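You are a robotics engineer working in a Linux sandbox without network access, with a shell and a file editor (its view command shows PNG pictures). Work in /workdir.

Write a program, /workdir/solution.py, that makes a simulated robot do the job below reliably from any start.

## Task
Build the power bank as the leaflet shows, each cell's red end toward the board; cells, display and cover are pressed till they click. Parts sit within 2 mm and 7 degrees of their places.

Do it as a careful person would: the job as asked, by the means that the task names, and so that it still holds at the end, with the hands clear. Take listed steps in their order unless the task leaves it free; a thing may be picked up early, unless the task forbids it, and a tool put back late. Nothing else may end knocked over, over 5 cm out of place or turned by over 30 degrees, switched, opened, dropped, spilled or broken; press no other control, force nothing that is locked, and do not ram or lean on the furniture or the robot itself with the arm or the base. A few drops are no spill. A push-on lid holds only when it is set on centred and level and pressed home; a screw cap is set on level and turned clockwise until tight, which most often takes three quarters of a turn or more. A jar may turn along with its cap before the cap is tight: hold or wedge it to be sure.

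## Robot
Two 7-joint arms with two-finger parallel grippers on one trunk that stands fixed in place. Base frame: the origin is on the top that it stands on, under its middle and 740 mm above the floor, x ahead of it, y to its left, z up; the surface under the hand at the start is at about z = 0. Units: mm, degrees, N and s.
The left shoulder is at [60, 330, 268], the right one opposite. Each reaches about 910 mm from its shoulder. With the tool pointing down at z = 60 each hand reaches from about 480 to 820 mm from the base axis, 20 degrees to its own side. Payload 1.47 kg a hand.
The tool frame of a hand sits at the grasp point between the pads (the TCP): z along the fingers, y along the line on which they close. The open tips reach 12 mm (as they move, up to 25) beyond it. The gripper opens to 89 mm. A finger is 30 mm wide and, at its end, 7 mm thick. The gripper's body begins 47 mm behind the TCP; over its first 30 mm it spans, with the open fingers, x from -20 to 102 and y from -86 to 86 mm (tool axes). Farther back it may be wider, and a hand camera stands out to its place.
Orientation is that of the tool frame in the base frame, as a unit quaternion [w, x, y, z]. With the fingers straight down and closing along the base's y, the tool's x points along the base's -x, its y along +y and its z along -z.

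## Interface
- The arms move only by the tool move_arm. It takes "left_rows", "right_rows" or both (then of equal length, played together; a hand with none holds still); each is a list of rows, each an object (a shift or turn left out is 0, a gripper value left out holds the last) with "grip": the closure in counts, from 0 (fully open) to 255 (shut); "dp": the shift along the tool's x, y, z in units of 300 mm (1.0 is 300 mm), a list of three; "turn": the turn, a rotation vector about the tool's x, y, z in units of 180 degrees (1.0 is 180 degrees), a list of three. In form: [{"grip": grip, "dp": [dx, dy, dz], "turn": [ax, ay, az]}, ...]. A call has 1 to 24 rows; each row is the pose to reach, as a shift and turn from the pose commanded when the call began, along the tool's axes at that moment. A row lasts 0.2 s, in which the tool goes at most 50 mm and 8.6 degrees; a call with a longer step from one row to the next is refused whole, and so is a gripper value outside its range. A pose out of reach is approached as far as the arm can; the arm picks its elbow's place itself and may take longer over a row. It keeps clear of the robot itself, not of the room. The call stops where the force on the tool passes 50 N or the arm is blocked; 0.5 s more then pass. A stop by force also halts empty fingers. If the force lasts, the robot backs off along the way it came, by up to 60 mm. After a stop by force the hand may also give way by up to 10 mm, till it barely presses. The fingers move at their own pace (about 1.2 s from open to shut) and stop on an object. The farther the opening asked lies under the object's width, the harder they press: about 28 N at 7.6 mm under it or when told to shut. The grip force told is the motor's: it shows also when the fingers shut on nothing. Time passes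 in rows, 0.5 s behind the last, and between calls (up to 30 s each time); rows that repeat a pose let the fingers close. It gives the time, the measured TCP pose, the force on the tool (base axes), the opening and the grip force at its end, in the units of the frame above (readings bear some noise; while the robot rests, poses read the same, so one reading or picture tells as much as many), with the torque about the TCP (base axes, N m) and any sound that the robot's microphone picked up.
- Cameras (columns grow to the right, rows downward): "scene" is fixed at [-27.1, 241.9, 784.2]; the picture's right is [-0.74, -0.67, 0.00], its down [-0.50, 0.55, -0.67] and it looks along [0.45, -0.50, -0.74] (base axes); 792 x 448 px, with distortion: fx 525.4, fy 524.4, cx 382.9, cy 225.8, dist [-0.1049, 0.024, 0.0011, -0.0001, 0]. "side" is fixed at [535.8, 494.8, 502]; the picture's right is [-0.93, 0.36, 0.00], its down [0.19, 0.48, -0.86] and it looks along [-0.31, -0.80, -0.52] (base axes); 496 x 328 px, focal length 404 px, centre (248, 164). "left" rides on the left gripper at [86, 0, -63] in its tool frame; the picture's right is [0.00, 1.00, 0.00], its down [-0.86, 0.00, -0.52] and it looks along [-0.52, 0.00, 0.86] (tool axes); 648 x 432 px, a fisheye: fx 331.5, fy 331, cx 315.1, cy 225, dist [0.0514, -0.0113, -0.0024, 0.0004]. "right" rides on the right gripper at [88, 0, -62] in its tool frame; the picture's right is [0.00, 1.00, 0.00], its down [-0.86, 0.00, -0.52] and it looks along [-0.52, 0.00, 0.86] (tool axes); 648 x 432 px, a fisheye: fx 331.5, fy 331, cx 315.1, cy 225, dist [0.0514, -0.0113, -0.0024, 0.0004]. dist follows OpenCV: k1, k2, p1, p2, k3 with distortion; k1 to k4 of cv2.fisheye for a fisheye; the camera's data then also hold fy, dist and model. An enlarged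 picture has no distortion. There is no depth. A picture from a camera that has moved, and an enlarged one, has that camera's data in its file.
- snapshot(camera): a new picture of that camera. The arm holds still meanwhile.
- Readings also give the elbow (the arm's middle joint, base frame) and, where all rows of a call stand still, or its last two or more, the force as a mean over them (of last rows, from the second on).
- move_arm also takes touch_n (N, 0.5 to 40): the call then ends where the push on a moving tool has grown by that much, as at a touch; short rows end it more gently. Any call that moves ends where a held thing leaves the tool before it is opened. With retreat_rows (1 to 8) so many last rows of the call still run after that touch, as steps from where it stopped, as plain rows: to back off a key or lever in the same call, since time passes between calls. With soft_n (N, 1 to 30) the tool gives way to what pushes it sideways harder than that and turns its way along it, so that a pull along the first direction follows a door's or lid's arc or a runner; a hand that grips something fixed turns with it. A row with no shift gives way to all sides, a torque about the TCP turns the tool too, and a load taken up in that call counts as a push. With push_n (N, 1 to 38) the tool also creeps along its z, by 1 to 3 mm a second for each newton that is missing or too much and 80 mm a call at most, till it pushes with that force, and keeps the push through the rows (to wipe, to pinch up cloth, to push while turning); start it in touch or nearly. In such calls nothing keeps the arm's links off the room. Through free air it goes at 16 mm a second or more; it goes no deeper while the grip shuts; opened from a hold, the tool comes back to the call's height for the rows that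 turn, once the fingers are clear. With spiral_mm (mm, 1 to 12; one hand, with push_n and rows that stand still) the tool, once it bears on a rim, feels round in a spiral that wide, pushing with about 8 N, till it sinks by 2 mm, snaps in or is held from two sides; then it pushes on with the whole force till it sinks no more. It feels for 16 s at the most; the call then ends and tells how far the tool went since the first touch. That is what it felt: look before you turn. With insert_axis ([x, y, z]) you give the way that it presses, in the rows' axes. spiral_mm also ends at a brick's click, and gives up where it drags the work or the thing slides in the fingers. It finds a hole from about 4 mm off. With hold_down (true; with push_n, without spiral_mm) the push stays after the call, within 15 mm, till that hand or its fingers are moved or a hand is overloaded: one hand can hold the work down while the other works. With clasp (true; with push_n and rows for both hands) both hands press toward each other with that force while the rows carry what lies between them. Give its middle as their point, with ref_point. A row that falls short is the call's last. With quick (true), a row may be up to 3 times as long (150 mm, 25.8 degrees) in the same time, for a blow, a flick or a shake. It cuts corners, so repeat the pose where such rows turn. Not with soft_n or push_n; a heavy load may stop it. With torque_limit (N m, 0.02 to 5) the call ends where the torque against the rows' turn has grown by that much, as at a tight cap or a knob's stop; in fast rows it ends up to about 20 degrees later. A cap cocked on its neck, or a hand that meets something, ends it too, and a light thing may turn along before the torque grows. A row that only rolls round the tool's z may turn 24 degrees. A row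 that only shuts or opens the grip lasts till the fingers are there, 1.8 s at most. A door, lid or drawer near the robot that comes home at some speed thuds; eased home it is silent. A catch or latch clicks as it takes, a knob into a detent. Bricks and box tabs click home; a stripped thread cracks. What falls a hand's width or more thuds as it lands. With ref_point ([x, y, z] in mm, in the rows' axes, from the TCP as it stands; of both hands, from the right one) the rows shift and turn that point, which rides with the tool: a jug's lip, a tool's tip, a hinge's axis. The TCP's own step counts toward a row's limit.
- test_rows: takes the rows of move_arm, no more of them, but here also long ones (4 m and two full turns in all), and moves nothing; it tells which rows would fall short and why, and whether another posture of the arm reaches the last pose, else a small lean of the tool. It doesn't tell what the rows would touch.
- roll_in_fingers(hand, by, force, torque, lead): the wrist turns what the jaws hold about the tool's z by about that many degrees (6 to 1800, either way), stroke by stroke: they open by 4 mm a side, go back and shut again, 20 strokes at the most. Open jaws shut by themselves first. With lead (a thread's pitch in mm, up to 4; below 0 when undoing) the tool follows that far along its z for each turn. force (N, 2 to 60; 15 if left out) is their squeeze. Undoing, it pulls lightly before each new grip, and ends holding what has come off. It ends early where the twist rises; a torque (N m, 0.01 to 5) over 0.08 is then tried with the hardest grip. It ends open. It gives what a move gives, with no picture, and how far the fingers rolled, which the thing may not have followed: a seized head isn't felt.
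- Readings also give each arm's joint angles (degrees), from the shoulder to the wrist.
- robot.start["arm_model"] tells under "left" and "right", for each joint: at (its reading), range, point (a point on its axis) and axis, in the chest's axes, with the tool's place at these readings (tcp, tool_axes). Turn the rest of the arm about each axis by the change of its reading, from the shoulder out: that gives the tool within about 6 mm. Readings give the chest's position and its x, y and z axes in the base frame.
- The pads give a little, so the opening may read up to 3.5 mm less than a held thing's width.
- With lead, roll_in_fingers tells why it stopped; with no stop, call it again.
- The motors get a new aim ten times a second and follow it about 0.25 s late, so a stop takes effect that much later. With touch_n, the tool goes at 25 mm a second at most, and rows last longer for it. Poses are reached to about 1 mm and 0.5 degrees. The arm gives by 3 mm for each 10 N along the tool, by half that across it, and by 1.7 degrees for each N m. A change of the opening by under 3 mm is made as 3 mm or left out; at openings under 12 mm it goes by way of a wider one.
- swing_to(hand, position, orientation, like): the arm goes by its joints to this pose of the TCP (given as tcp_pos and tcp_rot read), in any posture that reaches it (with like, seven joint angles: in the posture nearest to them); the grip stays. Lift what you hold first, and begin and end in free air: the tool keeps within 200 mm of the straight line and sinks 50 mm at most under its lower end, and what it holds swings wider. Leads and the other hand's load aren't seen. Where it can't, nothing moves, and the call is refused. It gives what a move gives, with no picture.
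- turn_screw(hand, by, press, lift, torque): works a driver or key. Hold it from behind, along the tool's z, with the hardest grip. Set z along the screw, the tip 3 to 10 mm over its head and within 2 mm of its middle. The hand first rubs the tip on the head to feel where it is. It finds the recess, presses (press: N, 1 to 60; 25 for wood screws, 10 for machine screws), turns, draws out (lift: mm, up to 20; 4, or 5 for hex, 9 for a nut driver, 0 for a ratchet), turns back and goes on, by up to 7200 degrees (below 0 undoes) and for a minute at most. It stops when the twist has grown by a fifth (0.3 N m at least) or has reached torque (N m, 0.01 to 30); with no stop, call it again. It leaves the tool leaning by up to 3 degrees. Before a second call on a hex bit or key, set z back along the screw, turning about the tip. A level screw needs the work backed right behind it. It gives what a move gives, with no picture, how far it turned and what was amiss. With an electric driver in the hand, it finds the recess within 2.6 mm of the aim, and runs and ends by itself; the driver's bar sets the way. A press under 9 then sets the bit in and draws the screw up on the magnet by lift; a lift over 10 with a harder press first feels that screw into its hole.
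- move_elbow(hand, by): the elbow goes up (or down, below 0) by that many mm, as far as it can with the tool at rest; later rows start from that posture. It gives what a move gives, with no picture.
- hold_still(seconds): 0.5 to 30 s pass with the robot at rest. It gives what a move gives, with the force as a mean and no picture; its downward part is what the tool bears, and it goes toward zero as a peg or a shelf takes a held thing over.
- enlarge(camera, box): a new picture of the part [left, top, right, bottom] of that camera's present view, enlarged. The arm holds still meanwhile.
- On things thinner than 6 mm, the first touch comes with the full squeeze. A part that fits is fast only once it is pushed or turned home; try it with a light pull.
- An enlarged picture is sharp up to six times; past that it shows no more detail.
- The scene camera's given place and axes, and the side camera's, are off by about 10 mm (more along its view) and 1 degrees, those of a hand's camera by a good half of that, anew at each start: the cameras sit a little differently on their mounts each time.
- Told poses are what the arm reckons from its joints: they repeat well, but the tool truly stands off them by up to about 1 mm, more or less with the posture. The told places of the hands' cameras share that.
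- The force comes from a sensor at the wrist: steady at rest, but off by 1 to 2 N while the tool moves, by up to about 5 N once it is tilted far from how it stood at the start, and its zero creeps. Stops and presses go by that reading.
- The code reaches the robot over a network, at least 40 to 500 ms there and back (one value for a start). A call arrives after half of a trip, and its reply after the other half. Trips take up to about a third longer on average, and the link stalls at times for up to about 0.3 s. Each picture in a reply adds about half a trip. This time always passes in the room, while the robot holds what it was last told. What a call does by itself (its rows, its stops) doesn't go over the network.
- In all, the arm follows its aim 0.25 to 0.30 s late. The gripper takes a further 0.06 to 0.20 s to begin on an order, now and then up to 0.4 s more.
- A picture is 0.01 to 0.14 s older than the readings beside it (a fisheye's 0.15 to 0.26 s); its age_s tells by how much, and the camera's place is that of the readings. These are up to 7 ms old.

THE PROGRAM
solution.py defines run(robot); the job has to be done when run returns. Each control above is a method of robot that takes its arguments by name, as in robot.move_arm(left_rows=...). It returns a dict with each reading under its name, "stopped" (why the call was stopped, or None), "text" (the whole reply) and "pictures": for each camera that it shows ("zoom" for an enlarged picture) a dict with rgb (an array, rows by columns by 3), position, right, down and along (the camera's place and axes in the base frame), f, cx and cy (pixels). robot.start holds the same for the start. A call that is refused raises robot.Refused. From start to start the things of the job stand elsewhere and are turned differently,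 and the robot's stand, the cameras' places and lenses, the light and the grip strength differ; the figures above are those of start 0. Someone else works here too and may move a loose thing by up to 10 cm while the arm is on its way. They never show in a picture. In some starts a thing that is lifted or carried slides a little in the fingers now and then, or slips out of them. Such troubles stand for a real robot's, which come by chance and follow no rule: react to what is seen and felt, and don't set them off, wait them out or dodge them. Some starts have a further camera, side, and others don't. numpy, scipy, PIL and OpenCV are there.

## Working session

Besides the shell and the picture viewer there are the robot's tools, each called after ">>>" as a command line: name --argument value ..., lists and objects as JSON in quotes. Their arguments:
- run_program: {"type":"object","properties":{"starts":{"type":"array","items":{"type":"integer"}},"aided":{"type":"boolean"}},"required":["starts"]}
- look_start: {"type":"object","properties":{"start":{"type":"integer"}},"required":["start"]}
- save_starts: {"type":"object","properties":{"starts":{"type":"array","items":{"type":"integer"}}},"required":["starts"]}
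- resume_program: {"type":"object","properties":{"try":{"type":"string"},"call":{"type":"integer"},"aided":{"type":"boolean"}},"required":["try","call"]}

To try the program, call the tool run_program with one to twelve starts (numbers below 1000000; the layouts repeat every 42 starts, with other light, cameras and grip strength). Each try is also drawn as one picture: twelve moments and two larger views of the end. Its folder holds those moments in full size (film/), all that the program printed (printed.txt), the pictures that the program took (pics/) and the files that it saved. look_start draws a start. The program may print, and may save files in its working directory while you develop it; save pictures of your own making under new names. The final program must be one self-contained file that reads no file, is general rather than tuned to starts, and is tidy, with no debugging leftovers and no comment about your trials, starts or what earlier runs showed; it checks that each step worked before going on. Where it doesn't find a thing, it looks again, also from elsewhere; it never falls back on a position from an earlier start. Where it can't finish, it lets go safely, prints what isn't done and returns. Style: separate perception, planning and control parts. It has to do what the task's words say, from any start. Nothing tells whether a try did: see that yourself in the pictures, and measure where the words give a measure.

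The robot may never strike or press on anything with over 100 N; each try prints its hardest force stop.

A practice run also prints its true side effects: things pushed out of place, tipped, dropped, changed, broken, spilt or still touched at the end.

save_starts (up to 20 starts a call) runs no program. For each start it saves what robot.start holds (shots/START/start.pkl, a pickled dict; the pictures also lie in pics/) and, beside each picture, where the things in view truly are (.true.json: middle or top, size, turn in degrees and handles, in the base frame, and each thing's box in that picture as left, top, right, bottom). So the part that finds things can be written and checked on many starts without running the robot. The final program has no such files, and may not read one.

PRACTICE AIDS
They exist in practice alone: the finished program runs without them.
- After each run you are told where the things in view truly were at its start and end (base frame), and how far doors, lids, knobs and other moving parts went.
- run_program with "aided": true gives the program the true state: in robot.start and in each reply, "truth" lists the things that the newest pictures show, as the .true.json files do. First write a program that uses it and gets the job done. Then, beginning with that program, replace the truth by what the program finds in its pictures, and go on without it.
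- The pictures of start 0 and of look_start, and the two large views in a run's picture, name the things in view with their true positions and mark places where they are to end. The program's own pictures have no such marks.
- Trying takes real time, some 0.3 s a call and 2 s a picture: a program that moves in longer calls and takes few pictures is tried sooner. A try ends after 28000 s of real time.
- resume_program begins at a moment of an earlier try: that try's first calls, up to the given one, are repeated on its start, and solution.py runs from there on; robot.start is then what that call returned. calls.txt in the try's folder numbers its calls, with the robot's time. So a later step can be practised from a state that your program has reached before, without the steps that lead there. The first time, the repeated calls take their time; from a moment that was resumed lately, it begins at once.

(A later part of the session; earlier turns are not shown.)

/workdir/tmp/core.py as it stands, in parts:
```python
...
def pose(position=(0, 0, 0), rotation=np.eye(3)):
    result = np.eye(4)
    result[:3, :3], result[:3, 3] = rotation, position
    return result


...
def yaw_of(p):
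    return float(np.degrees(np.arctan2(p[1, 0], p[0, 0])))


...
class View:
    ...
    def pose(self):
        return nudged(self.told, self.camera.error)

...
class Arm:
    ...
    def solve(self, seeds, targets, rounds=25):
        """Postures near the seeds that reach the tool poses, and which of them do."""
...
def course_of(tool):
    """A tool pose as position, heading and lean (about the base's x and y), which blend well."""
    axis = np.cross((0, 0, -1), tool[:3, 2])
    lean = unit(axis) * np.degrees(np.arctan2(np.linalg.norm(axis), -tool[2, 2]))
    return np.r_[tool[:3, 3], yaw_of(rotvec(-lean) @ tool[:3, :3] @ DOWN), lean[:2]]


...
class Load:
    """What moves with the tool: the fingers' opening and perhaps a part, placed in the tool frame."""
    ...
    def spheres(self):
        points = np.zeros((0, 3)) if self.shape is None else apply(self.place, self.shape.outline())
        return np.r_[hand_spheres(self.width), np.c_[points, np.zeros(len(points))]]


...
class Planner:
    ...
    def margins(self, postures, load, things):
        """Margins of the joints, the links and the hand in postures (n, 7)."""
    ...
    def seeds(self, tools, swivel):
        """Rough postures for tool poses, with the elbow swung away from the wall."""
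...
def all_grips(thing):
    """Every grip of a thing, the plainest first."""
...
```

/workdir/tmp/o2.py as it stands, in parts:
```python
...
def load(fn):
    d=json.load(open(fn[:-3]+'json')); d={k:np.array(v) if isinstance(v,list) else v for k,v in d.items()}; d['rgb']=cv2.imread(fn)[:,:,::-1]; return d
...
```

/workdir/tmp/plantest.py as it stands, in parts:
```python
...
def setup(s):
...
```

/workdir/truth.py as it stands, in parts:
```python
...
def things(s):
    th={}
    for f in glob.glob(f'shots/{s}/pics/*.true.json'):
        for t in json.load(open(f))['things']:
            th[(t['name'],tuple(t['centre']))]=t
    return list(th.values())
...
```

```bash
cd /workdir && cat tmp/plantest.py tmp/ex_ctl.py ex.py truth.py mkcore.sh tmp/ov2.py; cat tmp/p1.txt tmp/p2.txt
```

```text
import sys,time; sys.path.insert(0,'.'); sys.path.insert(0,'tmp')
from core import *
from truth import things as tth, start
def tp(t):
    c=np.array(t['centre']); 
    if 'cell' not in t['name']: c[2]=t['foot_top_z'][0]
    else: c[2]=max(c[2],9.2)
    return pose(c,rot('z',t['yaw']))
SH={'purple cell':Cell(),'power bank case':Case(),'power bank cover':Cover(),'charger board':Board(),'charge display':Display(),'power bank leaflet':Leaflet()}
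def setup(s):
    d=start(s); arm=Arm(d,'right'); room=Room(arm.shoulder,Arm(d,'left').shoulder); T={}
    for t in tth(s):
        if t['name'] in SH:
            p=tp(t)
            if t['name'] in('power bank case','power bank cover'): p[2,3]=t['centre'][2]-6.8
            T.setdefault(SH[t['name']].name,[]).append(Thing(SH[t['name']],p))
    room.leaflet=T['leaflet'][0]
    return d,Planner(arm,room),T
if __name__=='__main__':
  for s in map(int,sys.argv[1:]):
    d,P,T=setup(s); case=T['case'][0]
    seats=[(T['board'][0],Case.BOARD_SEAT),(T['display'][0],Case.BOARD_SEAT@Board.DISPLAY_SEAT)]+[(c,Case.cell_seat(i//2,i%2)) for i,c in enumerate(T['cell'])]+[(T['cover'][0],Case.COVER_SEAT)]
    allt=[case]+[t for t,_ in seats]; out=[]; t0=time.time()
    for th,seat in seats:
        others=tuple(t for t in allt if t is not th); G=clear_grips(P,th,others); res=None; n=0
        for hi,q in enumerate(P.hub_postures()):
            cur=P.arm.tools(q[None])[0]; n=0
            for g in G:
                R=releases(P,Load(g.hold.width,th.shape,g.place),case.pose@seat,others)
                if not R or not P.reachable(R[0][0][None],Load(g.hold.width))[0]: continue
                n+=1
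                if P.rehearse(q,cur,transfer_moves(th,g,R[0][0],others)): res=(hi,g.cost,R[0][1],n); break
                if n>15: break
            if res: break
        out.append('%s:%s'%(th.shape.name[:3],('h%d c%.0f f%.1f n%d'%res) if res else 'NONE(%d,%d)%s'%(len(G),n,np.round(th.pose[:2,3]))))
        th.pose=case.pose@seat
    print(s,'%.0fs'%(time.time()-t0),' | '.join(out),flush=True)
import pickle
DOWN=np.diag([-1.,1,-1])
def tip_reach(w): return 12+np.sqrt(55**2-(w/2-9)**2)-42.05
def counts(w): return int(np.clip(round(255*(1-w/89)),0,255))
def q2R(q): return Rotation.from_quat([q[1],q[2],q[3],q[0]]).as_matrix()
def R2q(R):
    q=Rotation.from_matrix(R).as_quat(); return [q[3],q[0],q[1],q[2]]
class H:
    def __init__(s,robot,side,state=None):
        s.r=robot; s.side=side; s.cam=Camera(); s.read(robot.start)
        v=View(robot.snapshot(camera=side)['pictures'][side],s.cam); s.mount=inverse(s.pose)@v.told; s.fish=v; s.log=[]
    def read(s,r):
        s.last=r; s.pose=pose(r[s.side+'_tcp_pos'],q2R(r[s.side+'_tcp_rot'])); s.width=r[s.side+'_width']; s.force=np.array(r[s.side+'_wrist_force'])
        for k in r:
            if 'sound' in k or 'heard' in k: print('SOUND',k,r[k])
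    def go(s,t,step=40,**kw):
        while True:
            d=difference(s.pose,t); n=max(1,int(np.ceil(np.linalg.norm(d[:3])/step)),int(np.ceil(np.linalg.norm(d[3:])/8)))
            rows=[{'dp':list(d[:3]*k/n/300),'turn':list(d[3:]*k/n/180)} for k in range(1,min(n,24)+1)]
            r=s.r.move_arm(**{s.side+'_rows':rows},**kw); s.read(r)
            if n<=24 or r['stopped']: break
        if r['stopped']: print('stopped',r['stopped'][:110],s.force)
        return r
    def grip(s,w):
        r=s.r.move_arm(**{s.side+'_rows':[{'grip':counts(w)}]}); s.read(r); return r
    def blockers(s):
        w=s.width/2; t=tip_reach(s.width)
        return [(s.pose,(-16.5,min(a*(w-1),a*(w+13)),-40),(16.5,max(a*(w-1),a*(w+13)),t+1)) for a in (-1,1)]
    def zoom(s,pts,margin=6):
        u=s.fish.project(np.atleast_2d(pts),nudged(s.pose@s.mount,s.cam.error)); lo,hi=u.min(0)-margin,u.max(0)+margin
        c=(lo+hi)/2; h=max(54,(hi-lo).max()/2)
        box=[max(0,c[0]-h),max(0,c[1]-h),min(648,c[0]+h),min(432,c[1]+h)]
        p=s.r.enlarge(camera=s.side,box=[float(b) for b in box])['pictures']['zoom']; v=View(p,s.cam); v.blockers=s.blockers()
        s.log.append((p,s.pose,s.width)); return v
def look_pose(h,target,yaw,dist,tilt):
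    R=rot('z',yaw)@DOWN@rot('y',31.06-tilt); along=R@h.mount[:3,2]
    return pose(np.array(target)-along*dist-R@h.mount[:3,3],R)
def truth_pose(t):
    c=np.array(t['centre']); 
    if 'cell' not in t['name']: c[2]=t['foot_top_z'][0]
    return pose(c,rot('z',t['yaw']))
def show(tag,f,ref=None):
    print(tag,'q=%.2f n=%d'%(f.quality,f.count),np.round(f.pose[:3,3],2),'yaw %.2f tilt %.2f'%(yaw_of(f.pose),tilt_of(f.pose)),'' if ref is None else np.round(difference(ref,f.pose),2))
def box(shape,pl): return apply(pl,corners(shape.low,shape.high))
def swing(h,arm,t,seed):
    q,ok=arm.solve([seed],t); assert ok[0]
    h.read(h.r.swing_to(hand=h.side,position=list(t[:3,3]),orientation=R2q(t[:3,:3]),like=list(q[0])))
    print('swing',np.round(q[0]),h.last[h.side+'_joint angles'])
def tool_at(part,point,flip,w):
    t=part@pose(point,rot('z',180*flip)@DOWN); return nudged(t,[0,0,-tip_reach(w),0,0,0])
def txt(r,n=300):
    print('   |',[l for l in r['text'].split('\n') if not any(l.startswith(k) for k in ('left','right','chest','clock','stopped in row'))])
def tr(r,name):
    for t in r.get('truth',[]):
        if name in t['name']: print('   truth',t['name'],t['centre'],t['yaw'],t['tilt'],t['foot_top_z'])
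def pic(h,pts,m=8):
    v=h.zoom(pts,m); return v
def press(h,depth,force,step=2):
    n=int(np.ceil(depth/step)); r=h.r.move_arm(**{h.side+'_rows':[{'dp':[0,0,depth*k/n/300]} for k in range(1,n+1)]},touch_n=force); h.read(r); return r
def run(robot):
    L=H(robot,'left'); A=H(robot,'right'); arm=Arm(robot.start,'right'); la=Arm(robot.start,'left')
    def sw(h,a,t,seed):
        q,ok=a.solve([seed],t)
        r=robot.swing_to(hand=h.side,position=list(t[:3,3]),orientation=R2q(t[:3,:3]),like=list(q[0])); h.read(r)
        print('swing',ok,np.round(q[0]),np.round(r[h.side+'_joint angles']),r['stopped'])
    def aim(eye,at):
        along=unit(np.array(at,float)-eye); right=unit(np.cross(along,[0,0,1])); down=np.cross(along,right)
        return pose(eye,np.c_[right,down,along])@inverse(L.mount)
    out=[]
    sw(L,la,pose([400,330,330],rot('z',-90)@DOWN),[0,-10,0,110,0,70,-90]); L.go(pose([400,280,380],rot('z',-105)@DOWN@rot('y',-52))); print(L.last['left_joint angles'],L.pose[:3,3])
    for q in ([0,-10,0,110,0,80,0],[45,-10,0,110,0,80,0],[80,-5,0,140,0,45,90],[-20,0,60,120,0,60,0]):
        sw(A,arm,arm.tools(np.array([q],float))[0],q)
        for c in ('left','scene','side'):
            try: r=robot.snapshot(camera=c)
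            except robot.Refused: continue
            out.append((c,r['pictures'][c],A.last['right_joint angles'],A.last['left_joint angles']))
    pickle.dump(out,open('arm.pkl','wb'))
import json,glob,pickle
def things(s):
    th={}
    for f in glob.glob(f'shots/{s}/pics/*.true.json'):
        for t in json.load(open(f))['things']:
            th[(t['name'],tuple(t['centre']))]=t
    return list(th.values())
def start(s): return pickle.load(open(f'shots/{s}/start.pkl','rb'))
cat src/a_head.py src/b_parts.py src/d_fit.py $(ls src/e_*.py 2>/dev/null) src/f_arm.py src/g_plan.py src/h_grips.py > tmp/core.py
import sys; sys.path.insert(0,'.'); sys.path.insert(0,'tmp')
from core import *
from truth import *
from mont import mont
def planeview(v,o,ex,ey,size,S=3):
    xs=np.arange(size[0],size[1],1/S); ys=np.arange(size[2],size[3],1/S)
    P=np.array(o)+xs[None,:,None]*np.array(ex,float)+ys[:,None,None]*np.array(ey,float)
    im=np.clip(v.sample(v.project(P),0.3),0,255).astype(np.uint8)[...,::-1].copy()
    im=(255*(im/255.)**0.6).astype(np.uint8)
    for x in range(-400,400,50):
        cv2.line(im,(int((x-size[0])*S),0),(int((x-size[0])*S),9999),(0,0,255) if x==0 else (0,255,255),1)
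        cv2.line(im,(0,int((x-size[2])*S)),(9999,int((x-size[2])*S)),(0,0,255) if x==0 else (0,255,255),1)
    return im
if __name__=='__main__':
    D=pickle.load(open('runs/017_start23/arm.pkl','rb')); ims=[]
    for c,p,q,ql in D[:3]:
        v=View(p,Camera()); print(c,v.pose[:3,3])
        if c!='scene': ims.append(planeview(v,(0,0,0),(-1,0,0),(0,0,-1),(-130,130,-260,40),2.3))
        ims.append(planeview(v,(0,0,115),(0,-1,0),(-1,0,0),(-130,130,-150,150),2.3))
    for s in range(32):
        d=start(s)
        if 'side' in d['pictures']: print(s,np.round(d['pictures']['side']['position']),end='; ')
    mont(ims,'tmp/a.png',3,1)
0 8s boa:h0 c14 f1.0 n4 | dis:h0 c12 f0.0 n1 | cel:NONE(20,16)[ 475. -428.] | cel:h0 c24 f5.5 n11 | cel:h2 c27 f0.0 n3 | cel:h0 c0 f3.5 n1 | cov:h0 c0 f0.0 n1
1 5s boa:h0 c6 f1.0 n5 | dis:h0 c6 f0.0 n3 | cel:NONE(14,12)[ 187. -334.] | cel:h0 c0 f3.5 n2 | cel:h0 c0 f0.0 n1 | cel:h0 c0 f3.5 n2 | cov:h0 c0 f0.0 n1
2 3s boa:h0 c0 f1.0 n1 | dis:h0 c0 f0.0 n1 | cel:h0 c0 f0.0 n1 | cel:h0 c3 f3.5 n1 | cel:h0 c12 f0.0 n1 | cel:h0 c18 f5.5 n2 | cov:h0 c0 f0.0 n1
3 3s boa:h0 c0 f1.0 n1 | dis:h0 c10 f0.0 n5 | cel:h0 c0 f0.0 n1 | cel:h0 c0 f3.5 n1 | cel:h0 c6 f0.0 n7 | cel:h0 c0 f3.5 n2 | cov:h0 c12 f0.0 n1
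4 2s boa:h0 c0 f1.0 n1 | dis:h0 c6 f0.0 n3 | cel:h0 c0 f0.0 n1 | cel:h0 c0 f3.5 n1 | cel:h0 c6 f0.0 n1 | cel:h0 c5 f1.5 n1 | cov:h0 c0 f0.0 n1
5 4s boa:h0 c6 f1.0 n5 | dis:h0 c6 f0.0 n3 | cel:h0 c0 f0.0 n1 | cel:NONE(0,0)[ 149. -394.] | cel:h2 c27 f0.0 n5 | cel:h0 c0 f3.5 n2 | cov:h0 c6 f0.0 n1
6 14s boa:h0 c6 f1.0 n2 | dis:h0 c6 f0.0 n1 | cel:NONE(144,8)[ 234. -251.] | cel:h2 c20 f4.0 n7 | cel:h0 c0 f0.0 n1 | cel:h0 c0 f3.5 n2 | cov:h0 c0 f0.0 n1
7 3s boa:h0 c0 f1.0 n2 | dis:h0 c10 f0.0 n5 | cel:h0 c12 f0.0 n1 | cel:h0 c24 f5.5 n1 | cel:h0 c0 f0.0 n1 | cel:h0 c0 f3.5 n2 | cov:h0 c0 f0.0 n1
8 6s boa:h0 c12 f1.0 n1 | dis:h0 c12 f0.0 n1 | cel:h0 c3 f0.0 n3 | cel:h0 c32 f2.5 n4 | cel:h2 c33 f0.0 n8 | cel:h0 c3 f3.5 n5 | cov:h0 c0 f0.0 n1
9 6s boa:h0 c0 f1.0 n1 | dis:h0 c6 f0.0 n3 | cel:h0 c9 f0.0 n13 | cel:h0 c9 f4.0 n3 | cel:NONE(10,10)[  71. -202.] | cel:h0 c17 f4.0 n1 | cov:h0 c6 f0.0 n10
10 17s boa:h0 c0 f1.0 n1 | dis:h0 c0 f0.0 n1 | cel:h2 c14 f0.0 n1 | cel:h0 c12 f4.5 n5 | cel:h0 c0 f0.0 n2 | cel:NONE(260,16)[ 364. -422.] | cov:h0 c12 f0.0 n5
11 5s boa:h0 c0 f1.0 n1 | dis:h0 c0 f0.0 n1 | cel:h0 c6 f0.0 n3 | cel:h2 c6 f4.0 n2 | cel:h0 c0 f0.0 n1 | cel:h0 c12 f4.5 n1 | cov:h0 c0 f0.0 n2
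12 5s boa:h0 c0 f1.0 n1 | dis:h0 c6 f0.0 n4 | cel:h2 c30 f0.0 n5 | cel:h0 c6 f4.0 n1 | cel:h1 c17 f0.0 n1 | cel:h0 c18 f5.5 n5 | cov:h0 c0 f0.0 n2
13 5s boa:h0 c0 f1.0 n1 | dis:h0 c0 f0.0 n2 | cel:NONE(4,4)[ 535. -292.] | cel:h0 c0 f3.5 n1 | cel:h0 c0 f0.0 n2 | cel:NONE(22,16)[ 402. -452.] | cov:h0 c0 f0.0 n1
14 5s boa:h0 c6 f1.0 n1 | dis:h0 c6 f0.0 n1 | cel:h0 c0 f0.0 n1 | cel:h0 c3 f3.5 n4 | cel:NONE(26,0)[ 184. -316.] | cel:h0 c8 f3.5 n7 | cov:h0 c0 f0.0 n1
15 2s boa:h0 c0 f1.0 n1 | dis:h0 c6 f0.0 n3 | cel:h0 c12 f0.0 n1 | cel:h0 c0 f3.5 n1 | cel:h0 c0 f0.0 n1 | cel:h0 c18 f5.5 n2 | cov:h0 c0 f0.0 n1
16 6s boa:NONE(48,8)[263.  80.] | dis:NONE(56,4)[337.  76.] | cel:h0 c23 f0.0 n7 | cel:NONE(10,2)[ 264. -452.] | cel:h0 c17 f0.0 n10 | cel:h0 c8 f3.5 n1 | cov:h0 c12 f0.0 n11
17 6s boa:h0 c0 f1.0 n1 | dis:h0 c0 f0.0 n1 | cel:h0 c0 f0.0 n1 | cel:NONE(64,16)[ 197. -276.] | cel:h0 c25 f0.0 n13 | cel:NONE(0,0)[ 557. -402.] | cov:h0 c0 f0.0 n1
18 5s boa:h0 c0 f1.0 n1 | dis:h0 c6 f0.0 n3 | cel:h0 c0 f0.0 n1 | cel:NONE(32,16)[ 311. -447.] | cel:h0 c6 f0.0 n5 | cel:h0 c0 f3.5 n1 | cov:h0 c0 f0.0 n1
19 6s boa:h0 c0 f1.0 n1 | dis:h0 c6 f0.0 n3 | cel:h0 c0 f0.0 n2 | cel:h0 c20 f4.0 n12 | cel:h0 c26 f0.0 n6 | cel:h2 c13 f4.0 n1 | cov:h0 c6 f0.0 n5
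20 6s boa:h0 c0 f1.0 n1 | dis:h0 c0 f0.0 n1 | cel:h0 c6 f0.0 n2 | cel:h0 c18 f5.5 n1 | cel:h2 c6 f0.0 n9 | cel:h0 c6 f4.0 n4 | cov:h0 c0 f0.0 n1
21 7s boa:h0 c0 f1.0 n1 | dis:h0 c0 f0.0 n1 | cel:h2 c8 f0.0 n1 | cel:h1 c18 f5.5 n1 | cel:h0 c12 f0.0 n2 | cel:h0 c18 f5.5 n1 | cov:h0 c6 f0.0 n1
22 6s boa:h0 c0 f1.0 n1 | dis:h0 c0 f0.0 n1 | cel:h0 c6 f0.0 n1 | cel:NONE(20,16)[ 209. -361.] | cel:h0 c8 f0.0 n2 | cel:h0 c15 f4.5 n5 | cov:h0 c0 f0.0 n1
23 3s boa:h0 c0 f1.0 n1 | dis:h0 c0 f0.0 n1 | cel:h0 c6 f0.0 n8 | cel:h0 c6 f4.0 n1 | cel:h0 c3 f0.0 n4 | cel:h0 c6 f4.0 n9 | cov:h0 c0 f0.0 n1
24 3s boa:h0 c0 f1.0 n1 | dis:h0 c0 f0.0 n1 | cel:h0 c6 f0.0 n9 | cel:h0 c18 f5.5 n1 | cel:h0 c3 f0.0 n1 | cel:h0 c14 f4.0 n8 | cov:h0 c0 f0.0 n1
25 4s boa:h0 c0 f1.0 n1 | dis:h0 c0 f0.0 n1 | cel:NONE(12,12)[ 443. -436.] | cel:h0 c28 f3.0 n14 | cel:h0 c6 f0.0 n1 | cel:h0 c15 f4.5 n1 | cov:h0 c0 f0.0 n1
26 2s boa:h0 c0 f1.0 n1 | dis:h0 c6 f0.0 n3 | cel:h0 c6 f0.0 n1 | cel:NONE(0,0)[ 371. -484.] | cel:h0 c18 f0.0 n2 | cel:h0 c5 f1.5 n5 | cov:h0 c0 f0.0 n2
27 3s boa:h0 c0 f1.0 n1 | dis:h0 c0 f0.0 n1 | cel:h0 c0 f0.0 n2 | cel:h1 c18 f5.5 n1 | cel:h0 c0 f0.0 n1 | cel:h0 c6 f4.0 n2 | cov:h0 c0 f0.0 n1
28 7s boa:h0 c0 f1.0 n1 | dis:h0 c6 f0.0 n3 | cel:h2 c31 f0.0 n2 | cel:h1 c0 f3.5 n1 | cel:h2 c0 f0.0 n1 | cel:h0 c17 f4.0 n4 | cov:h0 c0 f0.0 n1
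29 13s boa:h1 c12 f1.0 n3 | dis:h0 c10 f0.0 n5 | cel:h0 c9 f3.5 n2 | cel:h0 c12 f4.5 n1 | cel:NONE(178,16)[ 346. -428.] | cel:h1 c11 f3.5 n1 | cov:h0 c6 f0.0 n2
30 3s boa:h0 c0 f1.0 n1 | dis:h0 c6 f0.0 n3 | cel:h0 c0 f0.0 n2 | cel:h0 c6 f4.0 n9 | cel:h0 c6 f0.0 n1 | cel:h0 c37 f4.0 n6 | cov:h0 c0 f0.0 n1
31 7s boa:h0 c0 f1.0 n1 | dis:h0 c0 f0.0 n1 | cel:h0 c0 f0.0 n1 | cel:NONE(38,0)[ 175. -293.] | cel:h0 c20 f0.5 n16 | cel:h0 c18 f5.5 n1 | cov:NONE(0,0)[ 364. -437.]
```

View /workdir/start0/pics/000_scene.png

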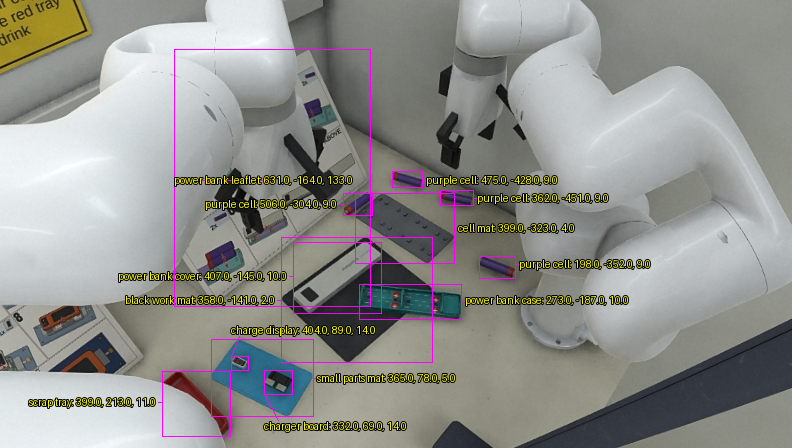

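```bash
cd /workdir && for d in runs/*; do echo $d $(ls $d) $(ls $d/pics | wc -l); done; ls shots/0 shots/0/pics; python3 -c "
from truth import *
import json
for t in things(0): print(t) if not isinstance(things(0),dict) else print(t, things(0)[t])
"
```

```text
runs/003_start0 calls.txt film film.png pics printed.txt solution.py 18
runs/004_start1 calls.txt film film.png pics printed.txt solution.py 22
runs/005_start1 calls.txt film film.png pics printed.txt solution.py 82
runs/006_start23 calls.txt data.pkl film film.png pics printed.txt solution.py 88
runs/007_start13 calls.txt film film.png pics printed.txt solution.py 46
runs/008_start23 calls.txt film film.png pics printed.txt solution.py state.pkl 60
runs/009_start23 calls.txt film film.png pics printed.txt solution.py state.pkl 30
runs/010_start23 calls.txt film film.png pics printed.txt solution.py state.pkl 24
runs/011_start23 calls.txt film film.png pics printed.txt solution.py state.pkl 36
runs/012_start23 calls.txt film film.png pics printed.txt solution.py state.pkl 36
runs/013_start23 calls.txt film film.png pics printed.txt solution.py state.pkl 24
runs/014_start23 calls.txt film film.png pics printed.txt solution.py 14
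runs/015_start23 calls.txt film film.png pics printed.txt solution.py 12
runs/016_start23 calls.txt film film.png pics printed.txt solution.py 14
runs/017_start23 arm.pkl calls.txt film film.png pics printed.txt solution.py 36
shots/0:
pics
start.pkl

shots/0/pics:
000_left.json
000_left.png
000_left.true.json
000_right.json
000_right.png
000_right.true.json
000_scene.json
000_scene.png
000_scene.true.json
000_side.json
000_side.png
000_side.true.json
{'name': 'power bank case', 'centre': [273.0, -187.0, 10.0], 'size': [178.0, 47.0, 13.0], 'yaw': 33.0, 'tilt': 0, 'foot_top_z': [3.0, 16.0], 'box': [86, -63, 256, 121]}
{'name': 'charger board', 'centre': [332.0, 69.0, 14.0], 'size': [25.0, 36.0, 7.0], 'yaw': -74.0, 'tilt': 0, 'foot_top_z': [10.0, 17.0], 'box': [413, 61, 444, 103]}
{'name': 'purple cell', 'centre': [475.0, -428.0, 9.0], 'size': [65.0, 18.0, 18.0], 'yaw': -163.0, 'tilt': 0, 'foot_top_z': [0.0, 18.0], 'box': [35, 184, 69, 230]}
{'name': 'purple cell', 'centre': [198.0, -352.0, 9.0], 'size': [65.0, 18.0, 18.0], 'yaw': 13.0, 'tilt': 0, 'foot_top_z': [0.0, 18.0], 'box': [12, -47, 83, 37]}
{'name': 'purple cell', 'centre': [362.0, -451.0, 9.0], 'size': [65.0, 18.0, 18.0], 'yaw': -157.0, 'tilt': 155, 'foot_top_z': [-3.0, 21.0], 'box': [-4, 106, 39, 162]}
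{'name': 'purple cell', 'centre': [506.0, -304.0, 9.0], 'size': [65.0, 18.0, 18.0], 'yaw': -94.0, 'tilt': 0, 'foot_top_z': [0.0, 18.0], 'box': [102, 218, 148, 235]}
{'name': 'charge display', 'centre': [404.0, 89.0, 14.0], 'size': [12.0, 24.0, 8.0], 'yaw': -74.0, 'tilt': 0, 'foot_top_z': [10.0, 18.0], 'box': [431, 134, 445, 159]}
{'name': 'power bank cover', 'centre': [407.0, -145.0, 10.0], 'size': [178.0, 47.0, 13.0], 'yaw': -95.0, 'tilt': 0, 'foot_top_z': [3.0, 16.0], 'box': [147, 119, 308, 179]}
{'name': 'cell mat', 'centre': [399.0, -323.0, 4.0], 'size': [90.0, 190.0, 8.0], 'yaw': -90.0, 'tilt': 0, 'foot_top_z': [0.0, 8.0], 'box': [41, 61, 152, 217]}
{'name': 'black work mat', 'centre': [358.0, -141.0, 2.0], 'size': [210.0, 180.0, 3.0], 'yaw': -95.0, 'tilt': 0, 'foot_top_z': [0.0, 3.0], 'box': [117, 7, 334, 188]}
{'name': 'small parts mat', 'centre': [365.0, 78.0, 5.0], 'size': [80.0, 150.0, 10.0], 'yaw': -74.0, 'tilt': 0, 'foot_top_z': [0.0, 10.0], 'box': [381, 32, 470, 180]}
{'name': 'power bank leaflet', 'centre': [631.0, -164.0, 133.0], 'size': [420.0, 193.0, 265.0], 'yaw': -89.0, 'tilt': 0, 'foot_top_z': [0.0, 265.0], 'box': [21, 236, 425, 494]}
{'name': 'scrap tray', 'centre': [399.0, 213.0, 11.0], 'size': [100.0, 130.0, 22.0], 'yaw': -90.0, 'tilt': 0, 'foot_top_z': [0.0, 22.0], 'box': [476, 87, 582, 202]}
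```

```bash
cd /workdir && sh mkcore.sh && cat > tmp/why.py <<'EOF'
import sys; sys.path.insert(0,'.'); sys.path.insert(0,'tmp')
from plantest import *
np.set_printoptions(precision=1,suppress=True,linewidth=200)
def names(P,load):
    n=len(load.spheres()); sp=load.spheres()
    N=['hand%d%s'%(i,np.round(sp[i]).astype(int).tolist()) for i in range(n)]
    N+=['wall link%d #%d'%(o,i) for i,o in enumerate(P.owners) if o>0]
    N+=['self hand%d%s'%(i,np.round(sp[i]).astype(int).tolist()) for i in range(n)]+['self link%d #%d'%(o,i) for i,o in enumerate(P.owners) if o>=5]
    return N+['J%d'%(j+1) for j in range(7)]
if __name__=='__main__':
  d,P,T=setup(0); print(P.arm.limits.T, P.arm.shoulder, P.arm.signs); print(P.arm.points-P.arm.shoulder,P.arm.axes,P.arm.tool)
  for s,xy in [(0,(475,-428)),(1,(187,-334)),(5,(149,-394)),(6,(234,-251)),(9,(71,-202)),(10,(364,-422)),(13,(535,-292)),(13,(402,-452)),(14,(184,-316)),(16,(264,-452)),(17,(557,-402)),(17,(197,-276)),(26,(371,-484)),(31,(364,-437)),(31,(175,-293))]:
    d,P,T=setup(s); allt=[t for k,v in T.items() if k!='leaflet' for t in v]
    th=min(allt,key=lambda t:np.hypot(*(t.pose[:2,3]-xy))); others=[t for t in allt if t is not th]
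    print('== s',s,th.shape.name,th.pose[:3,3],'yaw',yaw_of(th.pose),'shoulder',P.arm.shoulder,'leaflet',P.room.leaflet.pose[:2,3],'case',T['case'][0].pose[:2,3],yaw_of(T['case'][0].pose))
    G=[g for g in all_grips(th) if g.cost in(0,18)]
    for g in G:
        L=Load(g.opening); N=names(P,L)
        if g.cost==18 and g.hold.turn==0: continue
        o=[]
        for sw in P.SWIVELS:
            q,ok=P.arm.solve(P.seeds(g.tool[None],sw),g.tool[None]); m=P.margins(q,L,others)[0]
            o.append('%s %.0f'%(N[m.argmin()],m.min()) if ok[0] else 'noIK')
        print('  turn',g.hold.turn,'head %.0f'%course_of(g.tool)[3],q[0].round(),o)
EOF
python3 tmp/why.py
```

```text
[[-175. -116. -175.   -3. -175.  -95. -175.]
 [ 175.  118.  175.  181.  175.  178.  175.]] [  59.9 -329.8  267.9] [1. 1. 1. 1. 1. 1. 1.]
[[   0.     0.     0. ]
 [   0.     0.     0. ]
 [   0.1    0.   293. ]
 [  52.6   -0.   293.1]
 [ -24.9   -0.   635.6]
 [ -24.9   -0.   635.6]
 [-100.8    0.   732.6]] [[ 0.  0.  1.]
 [ 0.  1. -0.]
 [ 0. -0.  1.]
 [ 0.  1.  0.]
 [-0. -0.  1.]
 [ 0.  1.  0.]
 [-0. -0.  1.]] [[  -1.    -0.    -0.   -40.9]
 [   0.    -1.    -0.  -329.8]
 [  -0.    -0.     1.  1150.3]
 [   0.     0.     0.     1. ]]
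== s 0 cell [ 475.  -428.     9.2] yaw -163.0 shoulder [  59.9 -329.8  267.9] leaflet [ 631. -164.] case [ 273. -187.] 33.0
  turn 0 head -163 [-58.  19.  43. 137. -25.  31. -12.] ['wall link3 #15 -46', 'wall link3 #15 -20', 'wall link3 #15 -74']
  turn 0 head 17 [-58.  19.  43. 137. -25.  31. 168.] ['wall link3 #15 -46', 'wall link3 #15 -20', 'wall link3 #15 -74']
  turn 90 head -73 [ -57.   20.   42.  137.  -26.   31. -101.] ['wall link3 #15 -48', 'wall link3 #15 -21', 'wall link3 #15 -76']
  turn 90 head 107 [-57.  20.  42. 137. -26.  31.  79.] ['wall link3 #15 -48', 'hand43[94, 0, -81, 22] -43', 'wall link3 #15 -76']
== s 1 cell [ 187.  -334.     9.2] yaw -56.0 shoulder [  59.9 -330.1  268.1] leaflet [ 643. -185.] case [268. -78.] -24.0
  turn 0 head -56 [   9. -100.   54.  202.   53.   87. -132.] ['noIK', 'noIK', 'noIK']
  turn 0 head 124 [   9. -100.   54.  202.   53.   87.   48.] ['noIK', 'noIK', 'noIK']
  turn 90 head 34 [  9. -95.  56. 202.  57.  83. 137.] ['noIK', 'noIK', 'noIK']
  turn 90 head -146 [  9. -95.  57. 202.  57.  83. -43.] ['noIK', 'noIK', 'noIK']
== s 5 cell [ 149.  -394.     9.2] yaw -45.00000000000001 shoulder [  59.9 -330.   267.9] leaflet [ 652. -143.] case [ 436. -197.] -19.0
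  turn 0 head -45 [-33. -97.  70. 198.  70.  93. 175.] ['noIK', 'noIK', 'noIK']
  turn 0 head 135 [-34. -97.  71. 198.  70.  93.  -5.] ['noIK', 'noIK', 'noIK']
  turn 90 head 45 [-33. -90.  63. 198.  65.  83.  86.] ['noIK', 'noIK', 'noIK']
  turn 90 head -135 [-33. -90.  63. 198.  65.  83. -94.] ['noIK', 'noIK', 'noIK']
== s 6 cell [ 234.  -251.     9.2] yaw -149.0 shoulder [  60.1 -330.   267.9] leaflet [631. -62.] case [ 268. -147.] 1.0
  turn 0 head -149 [ -3. -39.  49. 182.  51.  38. -36.] ['J4 -13', 'J4 -14', 'J4 -11']
  turn 0 head 31 [ -3. -39.  49. 182.  51.  38. 144.] ['J4 -13', 'J4 -14', 'J4 -11']
  turn 90 head -59 [  -3.  -36.   50.  182.   52.   35. -127.] ['J4 -13', 'J4 -14', 'self link5 #20 -11']
  turn 90 head 121 [ -3. -36.  50. 182.  52.  35.  53.] ['J4 -13', 'J4 -14', 'self link5 #20 -11']
== s 9 cell [  71.  -202.     9.2] yaw -46.0 shoulder [  60.  -330.   268.2] leaflet [542. -93.] case [ 262. -138.] -89.99999999999999
  turn 0 head -46 [ 93. -96.  51. 201.  52.  83. -57.] ['wall link3 #14 -206', 'wall link3 #14 -207', 'wall link3 #14 -205']
  turn 0 head 134 [ 93. -95.  51. 200.  51.  82. 123.] ['wall link3 #14 -206', 'wall link3 #14 -207', 'wall link3 #14 -204']
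  turn 90 head 44 [  94.  -92.   53.  201.   54.   79. -147.] ['wall link3 #14 -203', 'noIK', 'wall link2 #13 -201']
  turn 90 head -136 [ 94. -92.  53. 201.  54.  80.  33.] ['noIK', 'noIK', 'wall link2 #13 -201']
== s 10 cell [ 364.  -422.     9.2] yaw 150.0 shoulder [  59.9 -330.   268. ] leaflet [ 627. -157.] case [259. -81.] 165.0
  turn 0 head 150 [-76.  -5.  62. 160.  12.  23.   5.] ['hand9[15, 22, 25, 0] 4', 'wall link3 #15 0', 'hand9[15, 22, 25, 0] 4']
  turn 0 head -30 [ -76.   -5.   62.  160.   12.   23. -175.] ['J7 -4', 'J7 -1', 'J7 -9']
  turn 90 head -120 [-78.  -3.  62. 160.   7.  21. -82.] ['wall link3 #15 2', 'wall link3 #15 -2', 'hand1[-15, 45, 17, 0] 6']
  turn 90 head 60 [-78.  -3.  62. 160.   7.  21.  98.] ['hand43[94, 0, -81, 22] -28', 'hand43[94, 0, -81, 22] -28', 'hand43[94, 0, -81, 22] -28']
== s 13 cell [ 535.  -292.     9.2] yaw -92.0 shoulder [  60.  -330.2  268. ] leaflet [ 645. -175.] case [ 366. -131.] -89.00000000000001
  turn 0 head -92 [-39.  28.  43. 126. -32.  38. -61.] ['hand17[0, 50, -46, 18] -13', 'hand17[0, 50, -46, 18] -13', 'wall link3 #14 -51']
  turn 0 head 88 [-39.  28.  43. 126. -32.  38. 119.] ['hand37[0, -50, -46, 18] -13', 'hand37[0, -50, -46, 18] -13', 'wall link3 #14 -51']
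  turn 90 head -2 [ -38.   29.   43.  126.  -33.   37. -150.] ['wall link3 #14 -10', 'hand21[-15, -45, 17, 0] -7', 'wall link3 #14 -52']
  turn 90 head 178 [-38.  29.  43. 125. -33.  37.  30.] ['hand43[94, 0, -81, 22] -35', 'hand43[94, 0, -81, 22] -35', 'wall link3 #14 -52']
== s 13 cell [ 402.  -452.     9.2] yaw 23.000000000000004 shoulder [  60.  -330.2  268. ] leaflet [ 645. -175.] case [ 366. -131.] -89.00000000000001
  turn 0 head 23 [-78.   8.  56. 151. -16.  25. 149.] ['wall link3 #15 -31', 'wall link3 #15 -20', 'wall link3 #15 -51']
  turn 0 head -157 [-78.   8.  56. 151. -16.  25. -31.] ['wall link3 #15 -31', 'wall link3 #15 -20', 'wall link3 #15 -51']
  turn 90 head 113 [-77.  10.  55. 151. -20.  25.  62.] ['hand43[94, 0, -81, 22] -64', 'hand43[94, 0, -81, 22] -64', 'hand43[94, 0, -81, 22] -64']
  turn 90 head -67 [ -77.   10.   55.  151.  -20.   25. -118.] ['wall link3 #15 -35', 'wall link3 #15 -22', 'wall link3 #15 -59']
== s 14 cell [ 184.  -316.     9.2] yaw 147.0 shoulder [  59.9 -330.   268. ] leaflet [ 636. -176.] case [220. -90.] 66.99999999999999
  turn 0 head 147 [  18. -101.   61.  202.   59.   90.   32.] ['noIK', 'noIK', 'noIK']
  turn 0 head -33 [  18. -101.   61.  202.   59.   90. -148.] ['noIK', 'noIK', 'noIK']
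  turn 90 head -123 [ 18. -94.  63. 201.  63.  85. -58.] ['noIK', 'noIK', 'noIK']
  turn 90 head 57 [ 18. -94.  64. 201.  64.  85. 122.] ['noIK', 'noIK', 'noIK']
== s 16 cell [ 264.  -452.     9.2] yaw 157.0 shoulder [  60.  -330.1  268.2] leaflet [ 517. -179.] case [155. -72.] -15.000000000000002
  turn 0 head 157 [-70. -25.  53. 173.  43.  29. -36.] ['hand17[0, 50, -46, 18] -19', 'hand17[0, 50, -46, 18] -19', 'hand17[0, 50, -46, 18] -19']
  turn 0 head -23 [-70. -24.  53. 173.  43.  29. 144.] ['hand37[0, -50, -46, 18] -19', 'hand37[0, -50, -46, 18] -19', 'hand37[0, -50, -46, 18] -19']
  turn 90 head -113 [ -71.  -22.   53.  173.   42.   27. -126.] ['hand41[-40, 0, -94, 26] -18', 'hand41[-40, 0, -94, 26] -18', 'hand41[-40, 0, -94, 26] -18']
  turn 90 head 67 [-71. -22.  53. 173.  42.  27.  54.] ['hand43[94, 0, -81, 22] -64', 'hand43[94, 0, -81, 22] -64', 'hand43[94, 0, -81, 22] -64']
== s 17 cell [ 557.  -402.     9.2] yaw 80.0 shoulder [  60. -330.  268.] leaflet [ 601. -142.] case [ 325. -134.] 81.0
  turn 0 head 80 [-50.  33.  44. 119. -35.  41. 116.] ['wall link3 #15 -54', 'hand43[94, 0, -81, 22] -20', 'wall link3 #15 -95']
  turn 0 head -100 [-50.  33.  44. 119. -35.  41. -64.] ['wall link3 #15 -54', 'hand43[94, 0, -81, 22] -20', 'wall link3 #15 -95']
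  turn 90 head 170 [-50.  33.  43. 119. -35.  40.  26.] ['wall link3 #15 -55', 'hand37[0, -67, -61, 18] -27', 'wall link3 #15 -95']
  turn 90 head -10 [ -50.   33.   43.  119.  -35.   40. -154.] ['wall link3 #15 -55', 'hand17[0, 67, -61, 18] -27', 'wall link3 #15 -95']
== s 17 cell [ 197.  -276.     9.2] yaw -168.0 shoulder [  60. -330.  268.] leaflet [ 601. -142.] case [ 325. -134.] 81.0
  turn 0 head -168 [ 10. -63.  48. 192.  53.  55. -13.] ['self link5 #20 -30', 'wall link3 #14 -47', 'self link5 #20 -34']
  turn 0 head 12 [ 10. -63.  48. 192.  53.  55. 167.] ['self link5 #20 -30', 'wall link3 #14 -47', 'self link5 #20 -34']
  turn 90 head -78 [  10.  -59.   49.  192.   55.   52. -103.] ['self link5 #20 -30', 'wall link3 #14 -43', 'self link5 #20 -35']
  turn 90 head 102 [ 10. -59.  49. 192.  55.  52.  77.] ['self link5 #20 -30', 'wall link3 #14 -43', 'self link5 #20 -35']
== s 26 cell [ 371.  -484.     9.2] yaw 13.000000000000002 shoulder [  59.9 -330.   268. ] leaflet [ 647. -118.] case [ 362. -138.] -89.99999999999999
  turn 0 head 13 [-87.   4.  59. 154.  -9.  24. 147.] ['hand37[0, -50, -46, 18] -54', 'hand37[0, -50, -46, 18] -54', 'hand37[0, -50, -46, 18] -54']
  turn 0 head -167 [-87.   4.  59. 154.  -9.  24. -33.] ['hand17[0, 50, -46, 18] -54', 'hand17[0, 50, -46, 18] -54', 'hand17[0, 50, -46, 18] -54']
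  turn 90 head 103 [-86.   6.  58. 154. -13.  23.  60.] ['hand43[94, 0, -81, 22] -101', 'hand43[94, 0, -81, 22] -101', 'hand43[94, 0, -81, 22] -101']
  turn 90 head -77 [ -86.    6.   57.  154.  -13.   23. -120.] ['hand41[-40, 0, -94, 26] -52', 'hand41[-40, 0, -94, 26] -52', 'hand41[-40, 0, -94, 26] -52']
== s 31 cover [ 364.  -437.     0.2] yaw 170.0 shoulder [  59.8 -329.9  267.9] leaflet [ 656. -109.] case [ 254. -119.] 149.0
  turn 0 head 170 [-80.  -3.  62. 159.   6.  22. -14.] ['hand17[0, 60, -55, 18] -18', 'hand17[0, 60, -55, 18] -18', 'hand17[0, 60, -55, 18] -18']
  turn 0 head -10 [-80.  -3.  62. 159.   6.  22. 166.] ['hand37[0, -60, -55, 18] -18', 'hand37[0, -60, -55, 18] -18', 'hand37[0, -60, -55, 18] -18']
== s 31 cell [ 175.  -293.     9.2] yaw 8.0 shoulder [  59.8 -329.9  267.9] leaflet [ 656. -109.] case [ 254. -119.] 149.0
  turn 0 head 8 [  29. -100.   72.  201.   70.   94. -179.] ['noIK', 'noIK', 'noIK']
  turn 0 head -172 [  29. -100.   73.  201.   70.   94.    1.] ['noIK', 'noIK', 'noIK']
  turn 90 head 98 [ 29. -94.  75. 201.  74.  89.  90.] ['noIK', 'noIK', 'noIK']
  turn 90 head -82 [ 29. -94.  74. 201.  74.  89. -90.] ['noIK', 'noIK', 'noIK']
```

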